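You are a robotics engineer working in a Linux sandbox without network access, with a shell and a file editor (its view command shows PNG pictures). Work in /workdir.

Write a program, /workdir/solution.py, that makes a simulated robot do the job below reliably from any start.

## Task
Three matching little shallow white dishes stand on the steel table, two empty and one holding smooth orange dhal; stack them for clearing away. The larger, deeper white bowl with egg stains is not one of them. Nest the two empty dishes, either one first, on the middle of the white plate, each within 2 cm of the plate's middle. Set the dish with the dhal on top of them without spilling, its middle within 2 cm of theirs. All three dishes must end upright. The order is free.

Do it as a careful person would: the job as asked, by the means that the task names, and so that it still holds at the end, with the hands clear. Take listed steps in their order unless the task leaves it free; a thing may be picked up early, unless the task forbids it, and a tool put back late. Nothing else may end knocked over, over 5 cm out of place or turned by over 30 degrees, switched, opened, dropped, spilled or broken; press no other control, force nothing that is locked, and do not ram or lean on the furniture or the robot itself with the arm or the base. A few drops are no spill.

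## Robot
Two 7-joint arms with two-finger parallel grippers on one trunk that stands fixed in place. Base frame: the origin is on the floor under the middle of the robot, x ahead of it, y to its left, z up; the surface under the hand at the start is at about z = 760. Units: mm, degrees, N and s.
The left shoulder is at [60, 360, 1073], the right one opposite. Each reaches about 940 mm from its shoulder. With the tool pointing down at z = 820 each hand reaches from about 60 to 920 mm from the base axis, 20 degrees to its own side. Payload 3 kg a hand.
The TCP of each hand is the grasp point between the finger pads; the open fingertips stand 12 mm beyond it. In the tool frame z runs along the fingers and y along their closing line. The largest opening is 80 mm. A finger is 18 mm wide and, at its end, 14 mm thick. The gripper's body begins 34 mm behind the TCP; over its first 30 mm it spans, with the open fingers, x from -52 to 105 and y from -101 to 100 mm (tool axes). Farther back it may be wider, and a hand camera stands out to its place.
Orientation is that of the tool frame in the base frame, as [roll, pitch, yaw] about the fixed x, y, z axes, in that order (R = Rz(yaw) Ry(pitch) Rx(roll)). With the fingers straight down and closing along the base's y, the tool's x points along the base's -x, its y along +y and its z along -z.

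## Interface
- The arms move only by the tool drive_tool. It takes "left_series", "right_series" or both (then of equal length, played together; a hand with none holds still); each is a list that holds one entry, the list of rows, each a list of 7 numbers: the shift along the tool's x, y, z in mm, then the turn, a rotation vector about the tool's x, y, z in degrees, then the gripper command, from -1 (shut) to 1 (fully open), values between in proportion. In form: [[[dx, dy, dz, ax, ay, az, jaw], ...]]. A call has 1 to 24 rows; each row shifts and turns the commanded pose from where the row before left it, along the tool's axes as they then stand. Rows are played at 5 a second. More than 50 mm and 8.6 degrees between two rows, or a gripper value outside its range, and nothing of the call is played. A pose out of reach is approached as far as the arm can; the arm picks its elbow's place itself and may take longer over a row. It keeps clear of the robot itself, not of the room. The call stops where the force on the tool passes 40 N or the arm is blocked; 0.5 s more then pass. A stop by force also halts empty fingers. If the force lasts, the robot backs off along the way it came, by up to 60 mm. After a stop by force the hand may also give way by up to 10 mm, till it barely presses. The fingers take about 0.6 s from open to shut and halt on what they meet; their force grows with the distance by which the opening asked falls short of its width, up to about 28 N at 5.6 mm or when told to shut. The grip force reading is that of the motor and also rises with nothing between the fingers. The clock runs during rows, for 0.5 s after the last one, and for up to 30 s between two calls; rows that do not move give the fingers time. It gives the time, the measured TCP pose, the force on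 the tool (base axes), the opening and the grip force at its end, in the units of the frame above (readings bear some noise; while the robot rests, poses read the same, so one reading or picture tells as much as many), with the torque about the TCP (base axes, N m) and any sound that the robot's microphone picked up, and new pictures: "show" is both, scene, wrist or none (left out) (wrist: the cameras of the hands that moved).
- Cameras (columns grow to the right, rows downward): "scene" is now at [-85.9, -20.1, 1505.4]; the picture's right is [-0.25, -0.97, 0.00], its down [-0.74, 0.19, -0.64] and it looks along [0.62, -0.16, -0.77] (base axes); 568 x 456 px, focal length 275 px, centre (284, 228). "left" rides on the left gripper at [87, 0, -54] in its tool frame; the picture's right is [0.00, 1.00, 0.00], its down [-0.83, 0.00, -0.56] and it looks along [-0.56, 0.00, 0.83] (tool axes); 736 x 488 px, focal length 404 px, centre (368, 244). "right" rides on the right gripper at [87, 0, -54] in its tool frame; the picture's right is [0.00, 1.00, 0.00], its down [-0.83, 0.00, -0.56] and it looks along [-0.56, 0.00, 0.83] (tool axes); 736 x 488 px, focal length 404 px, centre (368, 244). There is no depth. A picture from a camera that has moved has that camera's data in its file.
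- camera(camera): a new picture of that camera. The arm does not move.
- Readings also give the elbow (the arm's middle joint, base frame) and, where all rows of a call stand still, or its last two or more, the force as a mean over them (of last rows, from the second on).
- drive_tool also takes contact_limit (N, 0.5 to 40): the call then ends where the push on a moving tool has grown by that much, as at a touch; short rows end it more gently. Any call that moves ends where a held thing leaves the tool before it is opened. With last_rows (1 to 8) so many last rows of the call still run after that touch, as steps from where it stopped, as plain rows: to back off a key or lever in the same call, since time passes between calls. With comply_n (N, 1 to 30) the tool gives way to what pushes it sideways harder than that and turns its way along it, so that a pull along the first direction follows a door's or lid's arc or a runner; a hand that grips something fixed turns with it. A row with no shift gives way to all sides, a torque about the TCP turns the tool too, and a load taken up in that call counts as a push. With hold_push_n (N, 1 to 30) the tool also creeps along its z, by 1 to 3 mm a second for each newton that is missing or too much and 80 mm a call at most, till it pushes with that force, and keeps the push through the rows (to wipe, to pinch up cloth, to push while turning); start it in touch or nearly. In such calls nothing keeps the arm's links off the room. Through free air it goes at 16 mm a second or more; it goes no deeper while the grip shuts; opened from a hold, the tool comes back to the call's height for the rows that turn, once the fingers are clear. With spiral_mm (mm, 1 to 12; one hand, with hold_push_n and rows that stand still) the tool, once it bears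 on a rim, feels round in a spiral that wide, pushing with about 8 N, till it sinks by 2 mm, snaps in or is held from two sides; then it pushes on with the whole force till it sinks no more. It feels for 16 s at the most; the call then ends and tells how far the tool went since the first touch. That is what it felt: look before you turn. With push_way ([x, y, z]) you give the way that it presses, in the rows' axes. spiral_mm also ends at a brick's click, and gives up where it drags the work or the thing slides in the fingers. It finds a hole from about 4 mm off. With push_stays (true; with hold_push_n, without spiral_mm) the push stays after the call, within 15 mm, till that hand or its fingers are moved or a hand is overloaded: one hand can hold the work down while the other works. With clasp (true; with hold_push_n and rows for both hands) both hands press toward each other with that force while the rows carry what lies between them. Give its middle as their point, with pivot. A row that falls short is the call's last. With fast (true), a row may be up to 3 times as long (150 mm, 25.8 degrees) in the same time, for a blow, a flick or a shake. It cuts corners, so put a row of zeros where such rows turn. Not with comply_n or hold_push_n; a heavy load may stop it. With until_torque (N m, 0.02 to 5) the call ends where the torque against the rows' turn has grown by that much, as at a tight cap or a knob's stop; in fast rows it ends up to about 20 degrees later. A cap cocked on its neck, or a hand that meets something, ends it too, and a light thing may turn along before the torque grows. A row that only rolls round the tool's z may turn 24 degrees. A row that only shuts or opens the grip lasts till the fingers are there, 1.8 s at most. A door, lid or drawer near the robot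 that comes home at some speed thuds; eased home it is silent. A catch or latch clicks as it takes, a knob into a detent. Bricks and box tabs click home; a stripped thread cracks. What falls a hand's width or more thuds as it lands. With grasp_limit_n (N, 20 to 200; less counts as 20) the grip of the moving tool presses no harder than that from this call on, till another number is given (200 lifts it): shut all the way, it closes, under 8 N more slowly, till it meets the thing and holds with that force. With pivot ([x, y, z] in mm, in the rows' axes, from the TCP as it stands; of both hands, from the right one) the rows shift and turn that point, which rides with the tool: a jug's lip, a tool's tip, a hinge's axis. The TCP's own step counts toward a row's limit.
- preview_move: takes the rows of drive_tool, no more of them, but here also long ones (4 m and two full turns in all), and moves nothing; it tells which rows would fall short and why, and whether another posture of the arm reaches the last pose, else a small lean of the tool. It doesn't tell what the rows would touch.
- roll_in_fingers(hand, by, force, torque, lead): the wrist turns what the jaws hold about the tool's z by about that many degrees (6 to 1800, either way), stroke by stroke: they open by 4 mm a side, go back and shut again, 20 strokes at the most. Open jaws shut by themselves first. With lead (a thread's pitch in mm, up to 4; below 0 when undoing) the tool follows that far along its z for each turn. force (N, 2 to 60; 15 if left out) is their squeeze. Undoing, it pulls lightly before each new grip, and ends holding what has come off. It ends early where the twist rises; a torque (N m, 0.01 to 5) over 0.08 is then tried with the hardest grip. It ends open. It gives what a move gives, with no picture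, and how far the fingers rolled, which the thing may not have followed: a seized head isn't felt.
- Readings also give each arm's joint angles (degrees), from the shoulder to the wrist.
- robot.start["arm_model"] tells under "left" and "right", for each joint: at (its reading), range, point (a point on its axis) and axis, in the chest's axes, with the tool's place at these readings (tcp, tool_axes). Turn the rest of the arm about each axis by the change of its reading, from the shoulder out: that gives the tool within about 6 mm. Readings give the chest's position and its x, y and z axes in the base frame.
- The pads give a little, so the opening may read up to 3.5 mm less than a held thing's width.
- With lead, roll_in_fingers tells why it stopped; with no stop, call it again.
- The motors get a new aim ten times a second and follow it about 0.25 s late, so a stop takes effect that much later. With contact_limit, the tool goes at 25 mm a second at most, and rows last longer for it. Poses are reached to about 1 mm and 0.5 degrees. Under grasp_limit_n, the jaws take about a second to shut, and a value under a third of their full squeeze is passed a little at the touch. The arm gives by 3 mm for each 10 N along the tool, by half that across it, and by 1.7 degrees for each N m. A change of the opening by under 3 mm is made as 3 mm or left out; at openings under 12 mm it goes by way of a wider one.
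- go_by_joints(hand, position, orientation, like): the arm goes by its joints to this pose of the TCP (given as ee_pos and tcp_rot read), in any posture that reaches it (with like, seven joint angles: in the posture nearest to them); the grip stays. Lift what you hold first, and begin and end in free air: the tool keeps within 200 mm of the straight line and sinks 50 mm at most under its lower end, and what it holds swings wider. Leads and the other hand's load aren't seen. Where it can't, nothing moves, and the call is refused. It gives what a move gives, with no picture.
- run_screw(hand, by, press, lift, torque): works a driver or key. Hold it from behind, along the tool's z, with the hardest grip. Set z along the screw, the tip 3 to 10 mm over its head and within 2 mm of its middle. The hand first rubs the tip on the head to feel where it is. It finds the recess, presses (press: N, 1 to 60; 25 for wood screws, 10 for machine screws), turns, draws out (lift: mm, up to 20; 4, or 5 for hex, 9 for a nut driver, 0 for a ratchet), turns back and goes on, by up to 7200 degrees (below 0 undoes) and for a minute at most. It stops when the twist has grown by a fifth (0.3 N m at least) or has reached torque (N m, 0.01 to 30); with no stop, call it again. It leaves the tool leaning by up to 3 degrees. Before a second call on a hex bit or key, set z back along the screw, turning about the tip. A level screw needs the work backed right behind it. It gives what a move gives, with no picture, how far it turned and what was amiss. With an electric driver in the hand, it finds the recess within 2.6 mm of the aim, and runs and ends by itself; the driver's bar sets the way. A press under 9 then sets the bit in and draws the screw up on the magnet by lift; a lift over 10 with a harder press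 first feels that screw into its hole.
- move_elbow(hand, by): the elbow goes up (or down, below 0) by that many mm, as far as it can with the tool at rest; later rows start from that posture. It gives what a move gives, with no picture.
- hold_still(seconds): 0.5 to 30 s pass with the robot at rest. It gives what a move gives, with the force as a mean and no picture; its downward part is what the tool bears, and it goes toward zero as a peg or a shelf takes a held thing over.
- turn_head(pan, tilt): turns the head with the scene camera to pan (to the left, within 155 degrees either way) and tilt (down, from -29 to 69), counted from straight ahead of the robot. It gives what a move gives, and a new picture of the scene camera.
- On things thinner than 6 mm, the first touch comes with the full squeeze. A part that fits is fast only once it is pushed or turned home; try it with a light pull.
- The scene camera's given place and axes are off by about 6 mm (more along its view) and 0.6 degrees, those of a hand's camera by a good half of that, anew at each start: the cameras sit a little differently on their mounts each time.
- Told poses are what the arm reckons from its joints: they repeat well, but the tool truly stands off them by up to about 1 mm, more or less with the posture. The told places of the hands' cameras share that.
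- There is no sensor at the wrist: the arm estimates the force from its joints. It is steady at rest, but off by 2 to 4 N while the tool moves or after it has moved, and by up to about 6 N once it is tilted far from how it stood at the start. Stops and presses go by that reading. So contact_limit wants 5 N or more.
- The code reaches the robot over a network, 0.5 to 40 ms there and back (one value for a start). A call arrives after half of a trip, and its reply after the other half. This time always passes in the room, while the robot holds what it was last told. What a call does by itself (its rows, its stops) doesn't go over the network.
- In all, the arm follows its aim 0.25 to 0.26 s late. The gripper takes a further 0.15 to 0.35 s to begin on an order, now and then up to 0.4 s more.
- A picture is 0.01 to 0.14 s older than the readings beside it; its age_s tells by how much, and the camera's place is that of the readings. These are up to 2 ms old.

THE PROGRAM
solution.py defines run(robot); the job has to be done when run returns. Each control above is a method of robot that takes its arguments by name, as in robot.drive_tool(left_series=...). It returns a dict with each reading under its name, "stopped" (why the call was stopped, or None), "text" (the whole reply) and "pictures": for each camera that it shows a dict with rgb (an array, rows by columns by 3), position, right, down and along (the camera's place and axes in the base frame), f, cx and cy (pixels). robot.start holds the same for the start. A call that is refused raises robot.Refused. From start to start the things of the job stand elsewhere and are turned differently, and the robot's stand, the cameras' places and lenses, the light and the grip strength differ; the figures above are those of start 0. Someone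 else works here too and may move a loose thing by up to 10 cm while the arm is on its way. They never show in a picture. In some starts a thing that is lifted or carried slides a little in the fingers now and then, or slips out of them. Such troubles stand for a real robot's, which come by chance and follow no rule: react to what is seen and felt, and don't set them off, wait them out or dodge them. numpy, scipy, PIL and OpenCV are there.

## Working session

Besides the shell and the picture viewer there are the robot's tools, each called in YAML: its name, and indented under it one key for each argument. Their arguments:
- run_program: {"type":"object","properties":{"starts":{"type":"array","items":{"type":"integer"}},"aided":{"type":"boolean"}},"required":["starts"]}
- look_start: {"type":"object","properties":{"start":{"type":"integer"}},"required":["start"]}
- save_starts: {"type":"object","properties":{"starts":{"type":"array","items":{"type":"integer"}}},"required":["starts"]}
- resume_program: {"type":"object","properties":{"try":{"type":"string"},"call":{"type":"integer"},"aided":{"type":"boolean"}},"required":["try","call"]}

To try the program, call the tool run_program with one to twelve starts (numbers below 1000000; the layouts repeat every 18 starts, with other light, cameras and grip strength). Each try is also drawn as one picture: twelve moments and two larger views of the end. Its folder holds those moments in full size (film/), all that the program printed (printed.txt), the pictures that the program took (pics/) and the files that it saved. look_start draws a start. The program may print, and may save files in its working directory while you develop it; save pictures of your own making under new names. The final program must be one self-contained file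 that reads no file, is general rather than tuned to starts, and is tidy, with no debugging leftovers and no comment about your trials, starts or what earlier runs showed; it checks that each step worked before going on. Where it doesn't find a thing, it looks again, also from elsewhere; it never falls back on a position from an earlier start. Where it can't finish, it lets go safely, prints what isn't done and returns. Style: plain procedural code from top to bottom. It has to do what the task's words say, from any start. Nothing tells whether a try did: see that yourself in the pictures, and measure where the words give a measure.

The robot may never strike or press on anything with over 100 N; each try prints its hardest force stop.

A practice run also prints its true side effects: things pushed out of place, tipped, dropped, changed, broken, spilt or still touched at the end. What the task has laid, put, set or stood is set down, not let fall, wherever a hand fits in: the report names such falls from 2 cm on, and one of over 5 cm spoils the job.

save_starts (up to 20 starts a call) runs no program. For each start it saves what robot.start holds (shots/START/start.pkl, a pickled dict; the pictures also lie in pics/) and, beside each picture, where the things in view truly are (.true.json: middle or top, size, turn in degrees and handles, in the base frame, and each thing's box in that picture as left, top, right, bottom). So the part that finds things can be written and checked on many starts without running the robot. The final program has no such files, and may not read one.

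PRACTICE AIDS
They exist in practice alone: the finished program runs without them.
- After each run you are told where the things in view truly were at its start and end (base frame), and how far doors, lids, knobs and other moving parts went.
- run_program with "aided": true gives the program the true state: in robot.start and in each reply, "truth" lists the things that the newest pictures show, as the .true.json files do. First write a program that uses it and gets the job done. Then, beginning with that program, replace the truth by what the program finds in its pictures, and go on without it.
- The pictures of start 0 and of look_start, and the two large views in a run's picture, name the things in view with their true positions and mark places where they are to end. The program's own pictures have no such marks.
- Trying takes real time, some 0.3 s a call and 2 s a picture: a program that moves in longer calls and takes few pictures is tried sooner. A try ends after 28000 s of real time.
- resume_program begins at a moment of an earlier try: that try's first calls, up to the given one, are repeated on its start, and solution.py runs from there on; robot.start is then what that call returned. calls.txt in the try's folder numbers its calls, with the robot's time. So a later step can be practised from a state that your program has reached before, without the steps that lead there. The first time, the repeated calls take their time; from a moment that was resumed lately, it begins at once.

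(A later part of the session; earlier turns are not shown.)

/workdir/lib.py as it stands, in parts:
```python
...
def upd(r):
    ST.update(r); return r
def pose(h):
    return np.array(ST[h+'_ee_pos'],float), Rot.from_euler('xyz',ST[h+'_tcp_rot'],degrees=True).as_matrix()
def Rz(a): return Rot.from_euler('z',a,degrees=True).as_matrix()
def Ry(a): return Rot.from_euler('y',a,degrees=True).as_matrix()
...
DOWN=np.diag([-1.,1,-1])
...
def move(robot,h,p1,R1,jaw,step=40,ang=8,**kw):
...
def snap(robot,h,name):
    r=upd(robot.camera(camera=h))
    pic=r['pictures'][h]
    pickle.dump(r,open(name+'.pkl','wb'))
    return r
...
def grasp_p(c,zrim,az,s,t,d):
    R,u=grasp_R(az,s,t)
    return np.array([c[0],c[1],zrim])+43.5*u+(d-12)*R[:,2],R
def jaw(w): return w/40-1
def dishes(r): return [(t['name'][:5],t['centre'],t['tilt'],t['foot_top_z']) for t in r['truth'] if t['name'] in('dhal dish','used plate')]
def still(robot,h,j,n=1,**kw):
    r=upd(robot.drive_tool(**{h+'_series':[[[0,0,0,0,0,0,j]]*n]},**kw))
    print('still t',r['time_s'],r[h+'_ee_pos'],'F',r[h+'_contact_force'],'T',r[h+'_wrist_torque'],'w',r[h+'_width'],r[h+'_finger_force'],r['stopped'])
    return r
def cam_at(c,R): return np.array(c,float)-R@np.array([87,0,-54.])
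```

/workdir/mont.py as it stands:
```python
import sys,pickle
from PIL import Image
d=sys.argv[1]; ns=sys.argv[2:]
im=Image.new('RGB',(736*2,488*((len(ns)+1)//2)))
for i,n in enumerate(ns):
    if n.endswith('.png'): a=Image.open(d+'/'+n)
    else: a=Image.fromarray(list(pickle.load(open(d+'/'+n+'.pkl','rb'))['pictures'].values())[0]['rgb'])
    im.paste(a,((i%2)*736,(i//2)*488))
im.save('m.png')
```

run_program:
  starts: [0]
  aided: true

```text
start 0: the program ran to its end; ended at 17 s after 17 calls; force stops 0; side effects: none; picture: runs/003_start0/film.png
truly, at the start (base frame, mm): dhal dish middle [843.0, 167.0, 778.0], turned -19.0 degrees; used plate middle [720.0, 0.0, 770.0], turned -91.0 degrees; dhal dish middle [542.0, 96.0, 778.0], turned 122.0 degrees; dhal dish middle [644.0, -267.0, 778.0], turned 105.0 degrees; dough crumb middle [670.0, 315.0, 761.0], turned -90.0 degrees; egg middle [504.0, 512.0, 856.0], turned 1.0 degrees; egg middle [562.0, 544.0, 820.0], turned 135.0 degrees; egg middle [533.0, 571.0, 840.0], turned -20.0 degrees; egg middle [627.0, 519.0, 786.0], turned -135.0 degrees; steel basin middle [603.0, 561.0, 822.0], turned -90.0 degrees; egg middle [678.0, 510.0, 785.0], turned 119.0 degrees; egg middle [603.0, 564.0, 786.0], turned 80.0 degrees; oil brush middle [750.0, -345.0, 766.0], turned -78.0 degrees; egg middle [658.0, 551.0, 785.0], turned 64.0 degrees; blue paper slip middle [786.0, 435.0, 760.0], its own corners [[779.0, 465.0, 760.0], [768.0, 409.0, 760.0], [793.0, 405.0, 760.0], [804.0, 461.0, 760.0]], 100% lying open; egg middle [565.0, 609.0, 820.0], turned -18.0 degrees
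truly, at the end (base frame, mm): dhal dish middle [843.0, 167.0, 778.0], turned -19.0 degrees; used plate middle [720.0, 0.0, 770.0], turned -91.0 degrees; dhal dish middle [528.0, 44.0, 778.0], turned 122.0 degrees; dhal dish middle [644.0, -267.0, 778.0], turned 105.0 degrees; egg middle [504.0, 512.0, 856.0], turned 1.0 degrees; steel tongs middle [895.0, -126.0, 775.0], turned -93.0 degrees; egg middle [627.0, 519.0, 786.0], turned -135.0 degrees; oil brush middle [750.0, -345.0, 766.0], turned -78.0 degrees; egg middle [562.0, 544.0, 820.0], turned 135.0 degrees; egg middle [678.0, 510.0, 785.0], turned 119.0 degrees
348.0]
right_ee_pos: [503.3, -16.5, 853.5]
right_tcp_rot: [179.7, 45.0, -110.2]
right_contact_force: [-0.1, -0.2, -1.7]
right_mean force: [-0.1, -0.15, -1.64]
right_wrist_torque: [0.12, -0.12, -0.09]
right_width: 80.0
right_finger_force: 0.1
right_joint angles: [31.4, 20.3, 5.9, 130.0, 113.3, 23.2, -141.1]
right_elbow: [215.0, -256.0, 1341.0]
chest position: [0.0, -0.0, 1072.8]
chest axes: [[1.0, 0.0, 0.0], [0.0, 1.0, 0.0], [0.0, 0.0, 1.0]]
head pan, tilt: [-14.4, 50.2]
[('dhal ', [843.0, 167.0, 778.0], 0, [760.0, 796.0]), ('used ', [720.0, 0.0, 770.0], 0, [760.0, 780.0]), ('dhal ', [528.0, 44.0, 778.0], 0, [760.0, 796.0]), ('dhal ', [644.0, -267.0, 778.0], 0, [760.0, 796.0])]
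{'stopped': None, 'text': 'left hand would fall short: row 2, 3 (row 2: the arm is stretched; short by 245.0 mm and 0.0 degrees; no clear posture reaches the last pose from here)', 'left hand would fall short': 'row 2, 3 (row 2: the arm is stretched; short by 245.0 mm and 0.0 degrees; no clear posture reaches the last pose from here)', 'truth': [{'name': 'dhal dish', 'centre': [843.0, 167.0, 778.0], 'size': [90.0, 88.0, 36.0], 'yaw': -19.0, 'tilt': 0, 'foot_top_z': [760.0, 796.0]}, {'name': 'used plate', 'centre': [720.0, 0.0, 770.0], 'size': [170.0, 167.0, 20.0], 'yaw': -91.0, 'tilt': 0, 'foot_top_z': [760.0, 780.0]}, {'name': 'dhal dish', 'centre': [528.0, 44.0, 778.0], 'size': [90.0, 88.0, 36.0], 'yaw': 122.0, 'tilt': 0, 'foot_top_z': [760.0, 796.0]}, {'name': 'dhal dish', 'centre': [644.0, -267.0, 778.0], 'size': [90.0, 88.0, 36.0], 'yaw': 105.0, 'tilt': 0, 'foot_top_z': [760.0, 796.0]}, {'name': 'egg', 'centre': [504.0, 512.0, 856.0], 'size': [44.0, 44.0, 56.0], 'yaw': 1.0, 'tilt': 81, 'foot_top_z': [822.0, 889.0]}, {'name': 'steel tongs', 'centre': [895.0, -126.0, 775.0], 'size': [269.0, 45.0, 30.0], 'yaw': -93.0, 'tilt': 0, 'foot_top_z': [760.0, 790.0], 'handles': [[882.0, -93.0, 775.0]]}, {'name': 'egg', 'centre': [627.0, 519.0, 786.0], 'size': [44.0, 44.0, 56.0], 'yaw': -135.0, 'tilt': 88, 'foot_top_z': [756.0, 816.0]}, {'name': 'oil brush', 'centre': [750.0, -345.0, 766.0], 'size': [206.0, 36.0, 11.0], 'yaw': -78.0, 'tilt': 0, 'foot_top_z': [760.0, 771.0], 'handles': [[742.0, -307.0, 765.0]]}, {'name': 'egg', 'centre': [562.0, 544.0, 820.0], 'size': [44.0, 44.0, 56.0], 'yaw': 135.0, 'tilt': 94, 'foot_top_z': [787.0, 853.0]}, {'name': 'egg', 'centre': [678.0, 510.0, 785.0], 'size': [44.0, 44.0, 56.0], 'yaw': 119.0, 'tilt': 89, 'foot_top_z': [755.0, 816.0]}], 'pictures':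 {}}
```

```bash
cd /workdir; grep -E "^(left|right) t|^still|STOP|^\[\('" runs/003_start0/printed.txt | cut -c1-250; python3 mont.py runs/003_start0 hover w0 down w1 shut w2
```

```text
right t 2.8 at [504.2 -16.3 923.1] err [ 0.1  0.  -0.2] [ 0.3 -0.1 -0.3] F [1.0, -2.0, -1.0] T [0.26, -0.06, -0.04] w 80.0 0.1
right t 3.7 at [503.5 -16.1 854.3] err [-0.6  0.2  1. ] [-0.  -0.1  0.1] F [0.1, 1.5, -0.9] T [-0.02, -0.13, -0.12] w 80.0 0.1
left t 7.1 at [500.8 111.  856.7] err [-0.1  0.1 -0.3] [-0.  -0.   0.2] F [-2.5, 1.3, -0.8] T [0.04, -0.46, 0.12] w 26.2 0.1
left t 8.4 at [500.8 110.7 796.9] err [-0.1 -0.2 -0.1] [-0.  -0.   0.1] F [-1.9, -0.6, -0.2] T [0.13, -0.37, -0.07] w 26.2 0.0
still t 9.9 [501.0, 111.1, 796.8] F [-2.1, 0.3, -0.9] T [0.12, -0.39, -0.05] w 0.0 20.7 None
[('dhal ', [843.0, 167.0, 778.0], 0, [760.0, 796.0]), ('used ', [720.0, 0.0, 770.0], 0, [760.0, 780.0]), ('dhal ', [528.0, 44.0, 778.0], 0, [760.0, 796.0]), ('dhal ', [644.0, -267.0, 778.0], 0, [760.0, 796.0])]
left t 11.3 at [501.2 111.4 826.8] err [ 0.3  0.5 -0.2] [-0.   0.  -0.2] F [-0.6, 0.4, -0.9] T [0.07, -0.33, 0.0] w 0.0 19.7
[('dhal ', [843.0, 167.0, 778.0], 0, [760.0, 796.0]), ('used ', [720.0, 0.0, 770.0], 0, [760.0, 780.0]), ('dhal ', [528.0, 44.0, 778.0], 0, [760.0, 796.0]), ('dhal ', [644.0, -267.0, 778.0], 0, [760.0, 796.0])]
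[('dhal ', [843.0, 167.0, 778.0], 0, [760.0, 796.0]), ('used ', [720.0, 0.0, 770.0], 0, [760.0, 780.0]), ('dhal ', [528.0, 44.0, 778.0], 0, [760.0, 796.0]), ('dhal ', [644.0, -267.0, 778.0], 0, [760.0, 796.0])]
```

View /workdir/m.png

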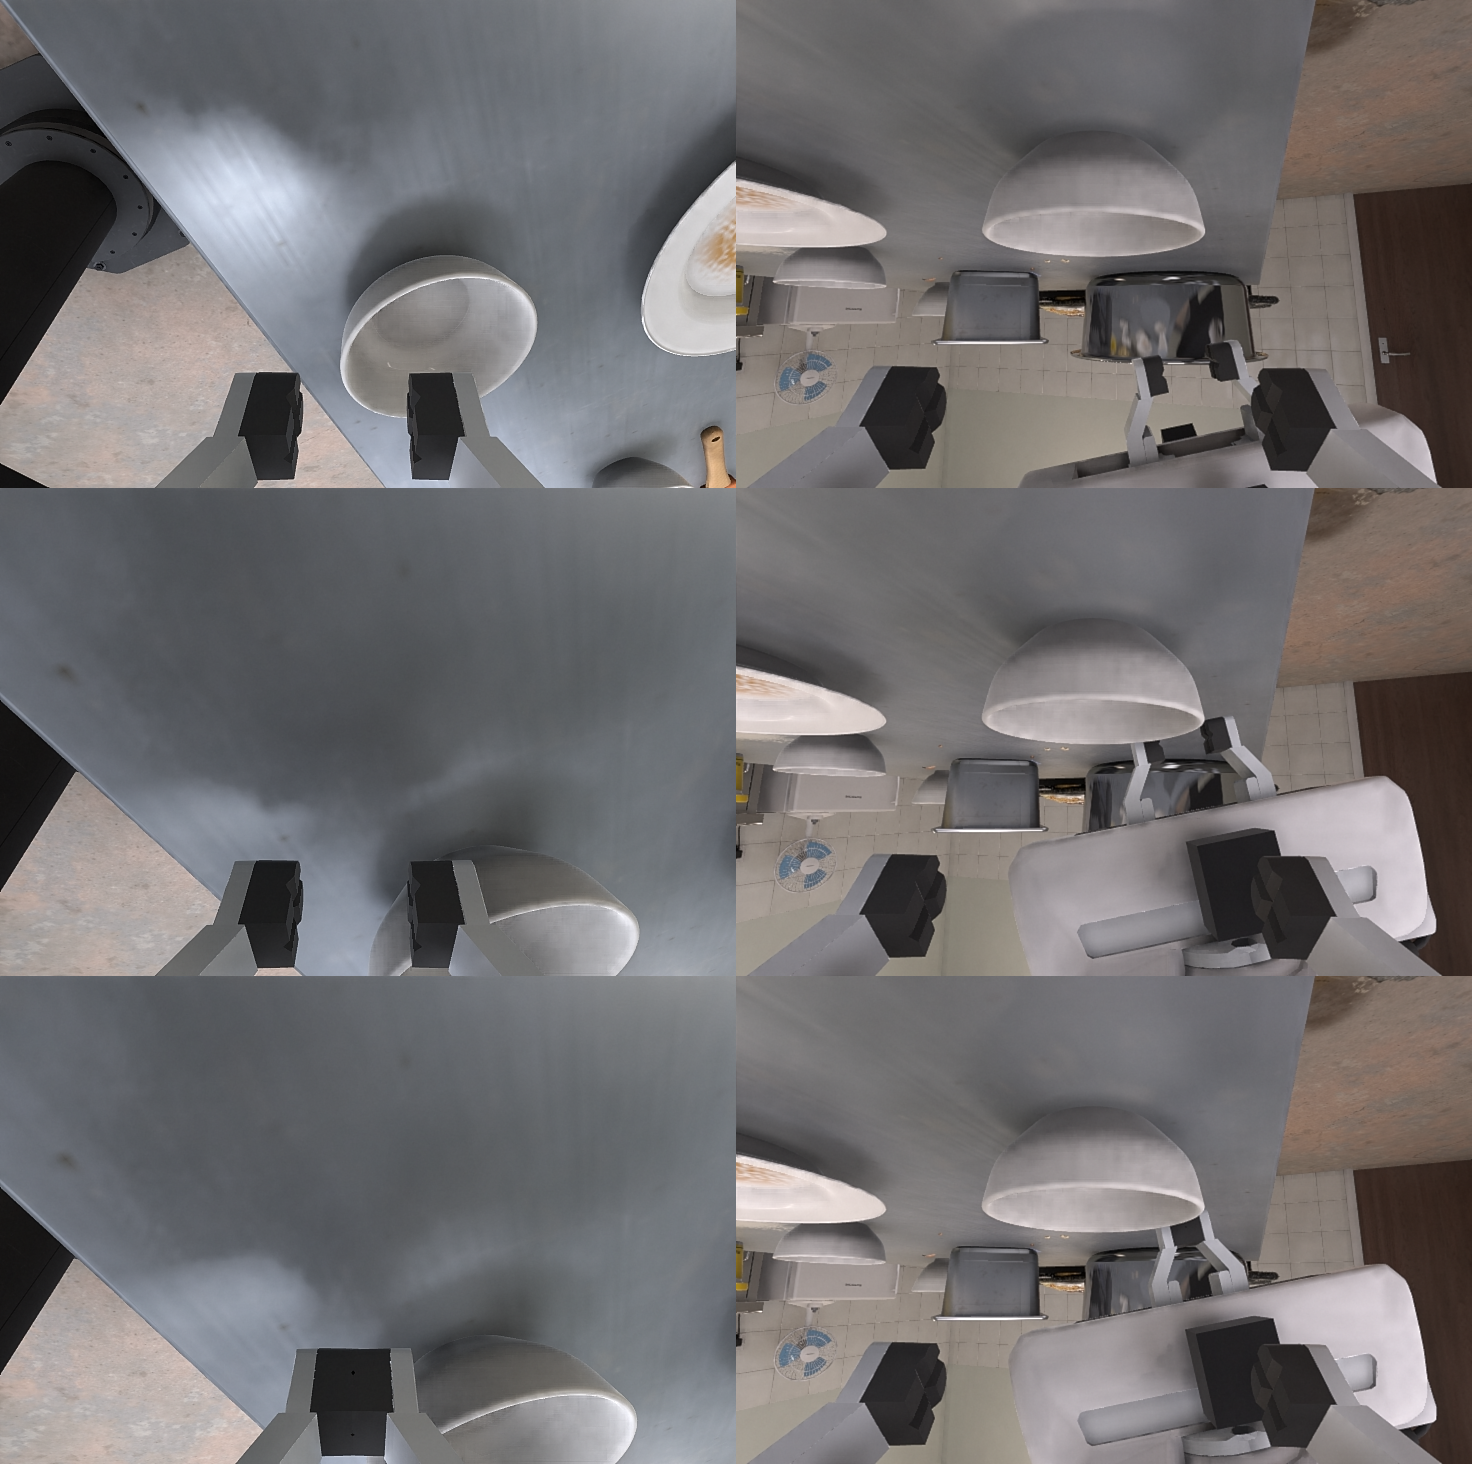

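```bash
cd /workdir; cat >> lib.py <<'E'
def near(r,c,name='dhal dish'):
    return min([np.array(t['centre']) for t in r['truth'] if t['name']==name],key=lambda q:np.linalg.norm(q[:len(c)]-c))
E
cat > exp2.py <<'E'
def run(robot):
    upd(robot.start)
    R=Rz(70)@Ry(-45)@DOWN
    move(robot,'right',cam_at([470,-150,900],R),R,1)
    move(robot,'right',cam_at([470,-150,830],R),R,1)
    h='left'
    c=[542,96]
    for i in range(2):
        p,R=grasp_p(c,796,160,-1,11,11)
        move(robot,h,p+[0,0,60],R,jaw(26)); c=near(snap(robot,h,'hover'),c)[:2]
    snap(robot,'right','w0')
    p,R=grasp_p(c,796,160,-1,11,11)
    move(robot,h,p,R,jaw(26),step=15); snap(robot,h,'down'); snap(robot,'right','w1')
    r=still(robot,h,-1,3); print(dishes(snap(robot,h,'shut')));snap(robot,'right','w2')
    move(robot,h,p+[0,0,30],R,-1,step=10); print(dishes(snap(robot,h,'up')));snap(robot,'right','w3')
    r=upd(robot.hold_still(seconds=5)); print(r['left_width'],r['left_finger_force'],r['left_mean force'],r['left_wrist_torque']); print(dishes(snap(robot,h,'up2')))
E
cat lib.py exp2.py > solution.py
```

```text
(no output)
```

run_program:
  starts: [0]
  aided: true

```text
start 0: the program ran to its end; ended at 18 s after 18 calls; force stops 0; side effects: dhal dish is still touched; picture: runs/004_start0/film.png
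truly, at the start (base frame, mm): dhal dish middle [843.0, 167.0, 778.0], turned -19.0 degrees; used plate middle [720.0, 0.0, 770.0], turned -91.0 degrees; dhal dish middle [542.0, 96.0, 778.0], turned 122.0 degrees; dhal dish middle [644.0, -267.0, 778.0], turned 105.0 degrees; dough crumb middle [670.0, 315.0, 761.0], turned -90.0 degrees; egg middle [504.0, 512.0, 856.0], turned 1.0 degrees; egg middle [562.0, 544.0, 820.0], turned 135.0 degrees; egg middle [533.0, 571.0, 840.0], turned -20.0 degrees; egg middle [627.0, 519.0, 786.0], turned -135.0 degrees; steel basin middle [603.0, 561.0, 822.0], turned -90.0 degrees; egg middle [678.0, 510.0, 785.0], turned 119.0 degrees; egg middle [603.0, 564.0, 786.0], turned 80.0 degrees; oil brush middle [750.0, -345.0, 766.0], turned -78.0 degrees; egg middle [658.0, 551.0, 785.0], turned 64.0 degrees; blue paper slip middle [786.0, 435.0, 760.0], its own corners [[779.0, 465.0, 760.0], [768.0, 409.0, 760.0], [793.0, 405.0, 760.0], [804.0, 461.0, 760.0]], 100% lying open; egg middle [565.0, 609.0, 820.0], turned -18.0 degrees
truly, at the end (base frame, mm): dhal dish middle [843.0, 167.0, 778.0], turned -19.0 degrees; used plate middle [720.0, 0.0, 770.0], turned -91.0 degrees; dhal dish middle [540.0, 97.0, 805.0], turned 122.0 degrees; oil brush middle [750.0, -345.0, 766.0], turned -78.0 degrees; egg middle [504.0, 512.0, 856.0], turned 1.0 degrees; steel tongs middle [895.0, -126.0, 775.0], turned -93.0 degrees; egg middle [627.0, 519.0, 786.0], turned -135.0 degrees; egg middle [562.0, 544.0, 820.0], turned 135.0 degrees; egg middle [678.0, 510.0, 785.0], turned 119.0 degrees
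right t 3.0 at [504.3 -56.2 922.9] err [ 0.2  0.1 -0.4] [ 0.1  0.1 -0. ] F [1.4, -1.9, -0.8] T [0.23, -0.02, -0.02] w 80.0 0.1
right t 3.9 at [504.1 -55.9 853.3] err [-0.   0.4 -0. ] [ 0.1  0.  -0. ] F [0.5, -1.3, -0.7] T [0.05, -0.04, -0.03] w 80.0 0.1
left t 7.2 at [500.7 110.7 857.4] err [-0.2 -0.2  0.4] [-0.   0.3  0.2] F [-3.3, 0.5, -0.8] T [0.09, -0.44, 0.18] w 26.2 0.1
left t 7.9 at [501.4 111.5 856.1] err [ 0.5  0.6 -0.9] [-0.1 -0.2 -0. ] F [-2.3, 0.2, -1.4] T [0.04, -0.3, 0.08] w 26.2 0.1
left t 9.3 at [500.9 110.8 797.2] err [-0.  -0.1  0.2] [-0.1 -0.2 -0. ] F [-1.7, 1.1, -1.6] T [-0.08, -0.4, 0.08] w 26.2 0.1
still t 10.8 [501.3, 111.1, 797.6] F [-0.9, 1.1, -0.1] T [-0.09, -0.55, 0.1] w 2.5 27.3 None
[('dhal ', [843.0, 167.0, 778.0], 0, [760.0, 796.0]), ('used ', [720.0, 0.0, 770.0], 0, [760.0, 780.0]), ('dhal ', [541.0, 96.0, 778.0], 0, [760.0, 796.0]), ('dhal ', [644.0, -267.0, 778.0], 0, [760.0, 796.0])]
left t 12.0 at [500.3 111.1 826.4] err [-0.6  0.2 -0.6] [0.4 0.2 0. ] F [-1.7, 1.5, -3.1] T [-0.12, -0.41, -0.05] w 2.5 27.8
[('dhal ', [843.0, 167.0, 778.0], 0, [760.0, 796.0]), ('used ', [720.0, 0.0, 770.0], 0, [760.0, 780.0]), ('dhal ', [540.0, 97.0, 805.0], 3, [785.0, 826.0]), ('dhal ', [644.0, -267.0, 778.0], 0, [760.0, 796.0])]
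2.5 28.0 [-1.69, 1.43, -3.15] [-0.13, -0.41, -0.09]
[('dhal ', [843.0, 167.0, 778.0], 0, [760.0, 796.0]), ('used ', [720.0, 0.0, 770.0], 0, [760.0, 780.0]), ('dhal ', [540.0, 97.0, 805.0], 3, [785.0, 826.0]), ('dhal ', [644.0, -267.0, 778.0], 0, [760.0, 796.0])]
```

```bash
cd /workdir; python3 mont.py $(ls -d runs/* | tail -1) down w1 shut w2 up w3
```

```text
(no output)
```

View /workdir/m.png

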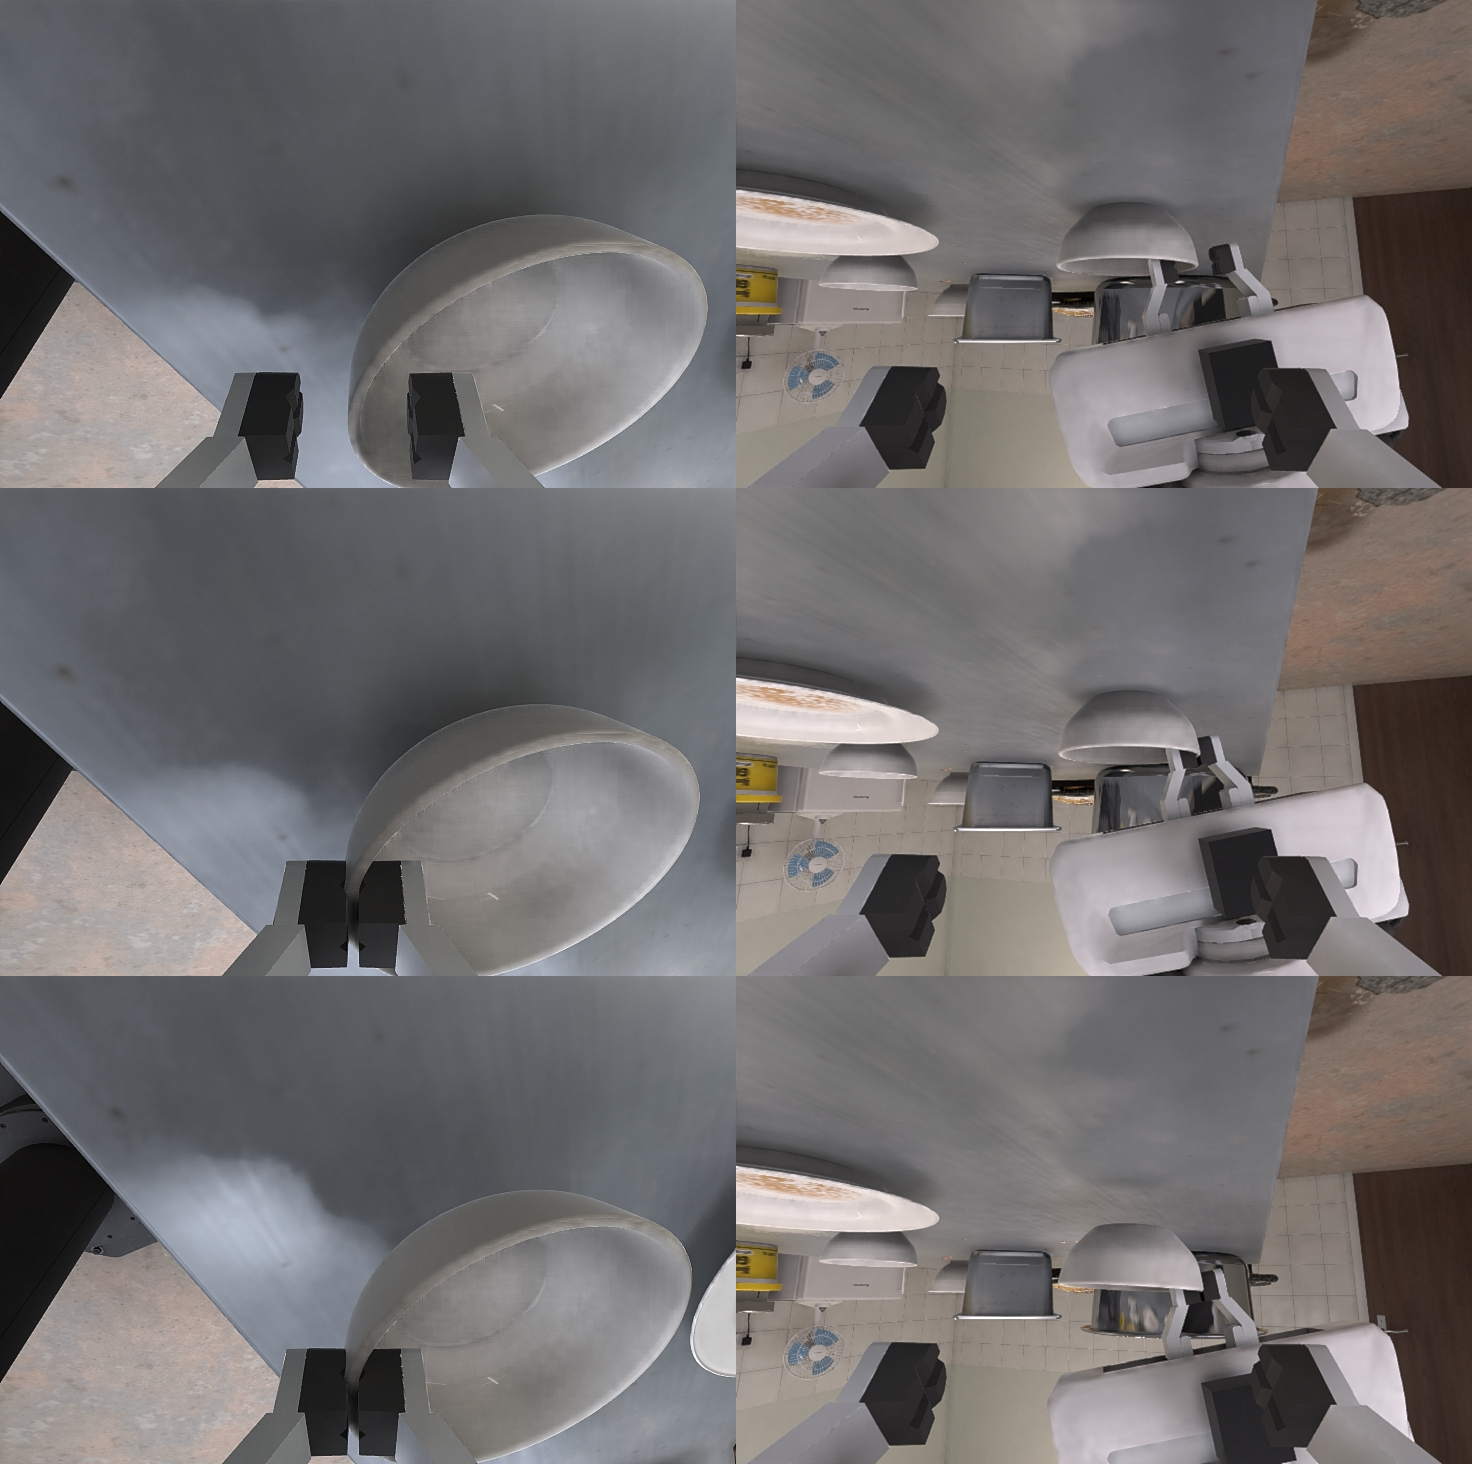

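```bash
cd /workdir; cat > exp3.py <<'E'
def az_of(h,c):
    sh=np.array([60,360 if h=='left' else -360]); d=sh-np.array(c[:2]); return np.degrees(np.arctan2(d[1],d[0]))
def job(robot,h,c,s,zrim_goal,name,d=11,t=14):
    for i in range(2):
        p,R=grasp_p(c,796,az_of(h,c),s,t,d)
        if i==0: move(robot,h,p+[0,0,130],R,jaw(26))
        move(robot,h,p+[0,0,60],R,jaw(26)); c=near(snap(robot,h,name+'hover'),c)[:2]
    p,R=grasp_p(c,796,az_of(h,c),s,t,d)
    move(robot,h,p,R,jaw(26),step=15)
    r=still(robot,h,-1,3)
    move(robot,h,p+[0,0,70],R,-1,step=10); r=snap(robot,h,name+'up'); print(dishes(r))
    g=near(r,[720,0],'used plate')
    p,R=grasp_p(g,zrim_goal,az_of(h,g),s,t,d)
    move(robot,h,[p[0],p[1],867],R,-1,step=20,ang=4); r=snap(robot,h,name+'over'); print(dishes(r))
    for dz in (12,8,6,4,2,0,-2,-4):
        r=move(robot,h,p+[0,0,dz],R,-1,step=8,contact_limit=6); print(dz,dishes(r))
        if r['stopped']: break
    snap(robot,h,name+'set')
    r=still(robot,h,jaw(14),3); print(dishes(r))
    p,_=pose(h)
    move(robot,h,p-R[:,2]*25,R,jaw(14),step=10)
    move(robot,h,p+[0,0,70],R,jaw(14)); r=snap(robot,h,name+'done'); print(dishes(r))
    move(robot,h,p+[0,0,130],R,jaw(14))
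def run(robot):
    upd(robot.start)
    move(robot,'right',[400,-450,1000],DOWN,1)
    job(robot,'left',[542,96],1,801,'a')
    job(robot,'left',[843,167],1,814,'b')
    move(robot,'left',[400,400,1000],DOWN,1)
    job(robot,'right',[644,-267],-1,827,'c')
    snap(robot,'scene','end')
E
cat lib.py exp3.py > solution.py
```

```text
(no output)
```

run_program:
  starts: [0]
  aided: true

```text
start 0: the program ran to its end; ended at 74 s after 78 calls; force stops 0; side effects: none; picture: runs/005_start0/film.png
truly, at the start (base frame, mm): dhal dish middle [843.0, 167.0, 778.0], turned -19.0 degrees; used plate middle [720.0, 0.0, 770.0], turned -91.0 degrees; dhal dish middle [542.0, 96.0, 778.0], turned 122.0 degrees; dhal dish middle [644.0, -267.0, 778.0], turned 105.0 degrees; dough crumb middle [670.0, 315.0, 761.0], turned -90.0 degrees; egg middle [504.0, 512.0, 856.0], turned 1.0 degrees; egg middle [562.0, 544.0, 820.0], turned 135.0 degrees; egg middle [533.0, 571.0, 840.0], turned -20.0 degrees; egg middle [627.0, 519.0, 786.0], turned -135.0 degrees; steel basin middle [603.0, 561.0, 822.0], turned -90.0 degrees; egg middle [678.0, 510.0, 785.0], turned 119.0 degrees; egg middle [603.0, 564.0, 786.0], turned 80.0 degrees; oil brush middle [750.0, -345.0, 766.0], turned -78.0 degrees; egg middle [658.0, 551.0, 785.0], turned 64.0 degrees; blue paper slip middle [786.0, 435.0, 760.0], its own corners [[779.0, 465.0, 760.0], [768.0, 409.0, 760.0], [793.0, 405.0, 760.0], [804.0, 461.0, 760.0]], 100% lying open; egg middle [565.0, 609.0, 820.0], turned -18.0 degrees
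truly, at the end (base frame, mm): dhal dish middle [720.0, 0.0, 784.0], turned -33.0 degrees; used plate middle [720.0, 0.0, 770.0], turned -91.0 degrees; dhal dish middle [520.0, 107.0, 778.0], turned 123.0 degrees; dhal dish middle [625.0, -269.0, 778.0], turned 101.0 degrees; egg middle [504.0, 512.0, 856.0], turned 1.0 degrees; egg middle [533.0, 571.0, 840.0], turned -20.0 degrees; egg middle [562.0, 544.0, 820.0], turned 135.0 degrees; steel tongs middle [895.0, -126.0, 775.0], turned -93.0 degrees; steel basin middle [603.0, 561.0, 822.0], turned -90.0 degrees; egg middle [627.0, 519.0, 786.0], turned -135.0 degrees; egg middle [603.0, 564.0, 786.0], turned 80.0 degrees; egg middle [558.0, 659.0, 827.0], turned 163.0 degrees; dough ball middle [1021.0, 5.0, 781.0]; dough ball middle [1024.0, -80.0, 781.0]; oil brush middle [750.0, -345.0, 766.0], turned -78.0 degrees; dough ball middle [1026.0, -166.0, 781.0]
.11, -0.26, -0.05] w 0.0 21.9
4 [('dhal ', [720.0, 0.0, 784.0], 0, [766.0, 802.0]), ('used ', [720.0, 0.0, 770.0], 0, [760.0, 780.0]), ('dhal ', [520.0, 107.0, 778.0], 0, [760.0, 796.0]), ('dhal ', [625.0, -269.0, 778.0], 0, [760.0, 796.0])]
right t 66.8 at [681.2 -21.  831. ] err [-0.4 -0.1  1. ] [-0.2 -0.2 -0.3] F [-0.5, -1.9, -0.7] T [0.25, -0.02, -0.04] w 0.0 21.5
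2 [('dhal ', [720.0, 0.0, 784.0], 0, [766.0, 802.0]), ('used ', [720.0, 0.0, 770.0], 0, [760.0, 780.0]), ('dhal ', [520.0, 107.0, 778.0], 0, [760.0, 796.0]), ('dhal ', [625.0, -269.0, 778.0], 0, [760.0, 796.0])]
right t 67.6 at [681.4 -21.4 827.4] err [-0.2 -0.5 -0.6] [ 0.2  0.  -0.2] F [-1.4, -1.5, -1.0] T [0.26, -0.09, -0.07] w 0.0 22.4
0 [('dhal ', [720.0, 0.0, 784.0], 0, [766.0, 802.0]), ('used ', [720.0, 0.0, 770.0], 0, [760.0, 780.0]), ('dhal ', [520.0, 107.0, 778.0], 0, [760.0, 796.0]), ('dhal ', [625.0, -269.0, 778.0], 0, [760.0, 796.0])]
right t 68.3 at [681.5 -20.3 825.3] err [-0.1  0.6 -0.7] [-0.1  0.3  0.4] F [-0.6, -1.4, 0.0] T [0.22, 0.0, -0.02] w 0.0 21.4
-2 [('dhal ', [720.0, 0.0, 784.0], 0, [766.0, 802.0]), ('used ', [720.0, 0.0, 770.0], 0, [760.0, 780.0]), ('dhal ', [520.0, 107.0, 778.0], 0, [760.0, 796.0]), ('dhal ', [625.0, -269.0, 778.0], 0, [760.0, 796.0])]
right t 69.0 at [681.9 -21.3 824.3] err [ 0.3 -0.4  0.3] [-0.2 -0.2 -0.3] F [-0.9, -1.3, 0.3] T [0.17, -0.05, -0.07] w 0.0 21.5
-4 [('dhal ', [720.0, 0.0, 784.0], 0, [766.0, 802.0]), ('used ', [720.0, 0.0, 770.0], 0, [760.0, 780.0]), ('dhal ', [520.0, 107.0, 778.0], 0, [760.0, 796.0]), ('dhal ', [625.0, -269.0, 778.0], 0, [760.0, 796.0])]
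still t 70.6 [682.0, -21.4, 824.3] F [-1.0, -1.2, 0.3] T [0.16, -0.05, -0.07] w 14.0 0.0 None
[('dhal ', [720.0, 0.0, 784.0], 0, [766.0, 802.0]), ('used ', [720.0, 0.0, 770.0], 0, [760.0, 780.0]), ('dhal ', [520.0, 107.0, 778.0], 0, [760.0, 796.0]), ('dhal ', [625.0, -269.0, 778.0], 0, [760.0, 796.0])]
right t 71.7 at [676.4 -24.5 848.1] err [-0.3 -0.2 -0.5] [ 0.1 -0.1  0.3] F [1.1, -1.1, -2.5] T [0.26, 0.11, -0.05] w 14.0 0.1
right t 72.6 at [682.8 -21.3 894.2] err [ 0.8  0.1 -0.1] [ 0.3  0.  -0.2] F [-1.3, -1.6, -1.2] T [0.24, -0.12, 0.0] w 14.0 0.1
[('dhal ', [720.0, 0.0, 784.0], 0, [766.0, 802.0]), ('used ', [720.0, 0.0, 770.0], 0, [760.0, 780.0]), ('dhal ', [520.0, 107.0, 778.0], 0, [760.0, 796.0]), ('dhal ', [625.0, -269.0, 778.0], 0, [760.0, 796.0])]
right t 73.5 at [680.9 -21.7 955. ] err [-1.1 -0.3  0.7] [-0.1 -0.   0.1] F [-0.3, 0.4, -2.0] T [0.04, -0.03, -0.07] w 14.0 0.0
```

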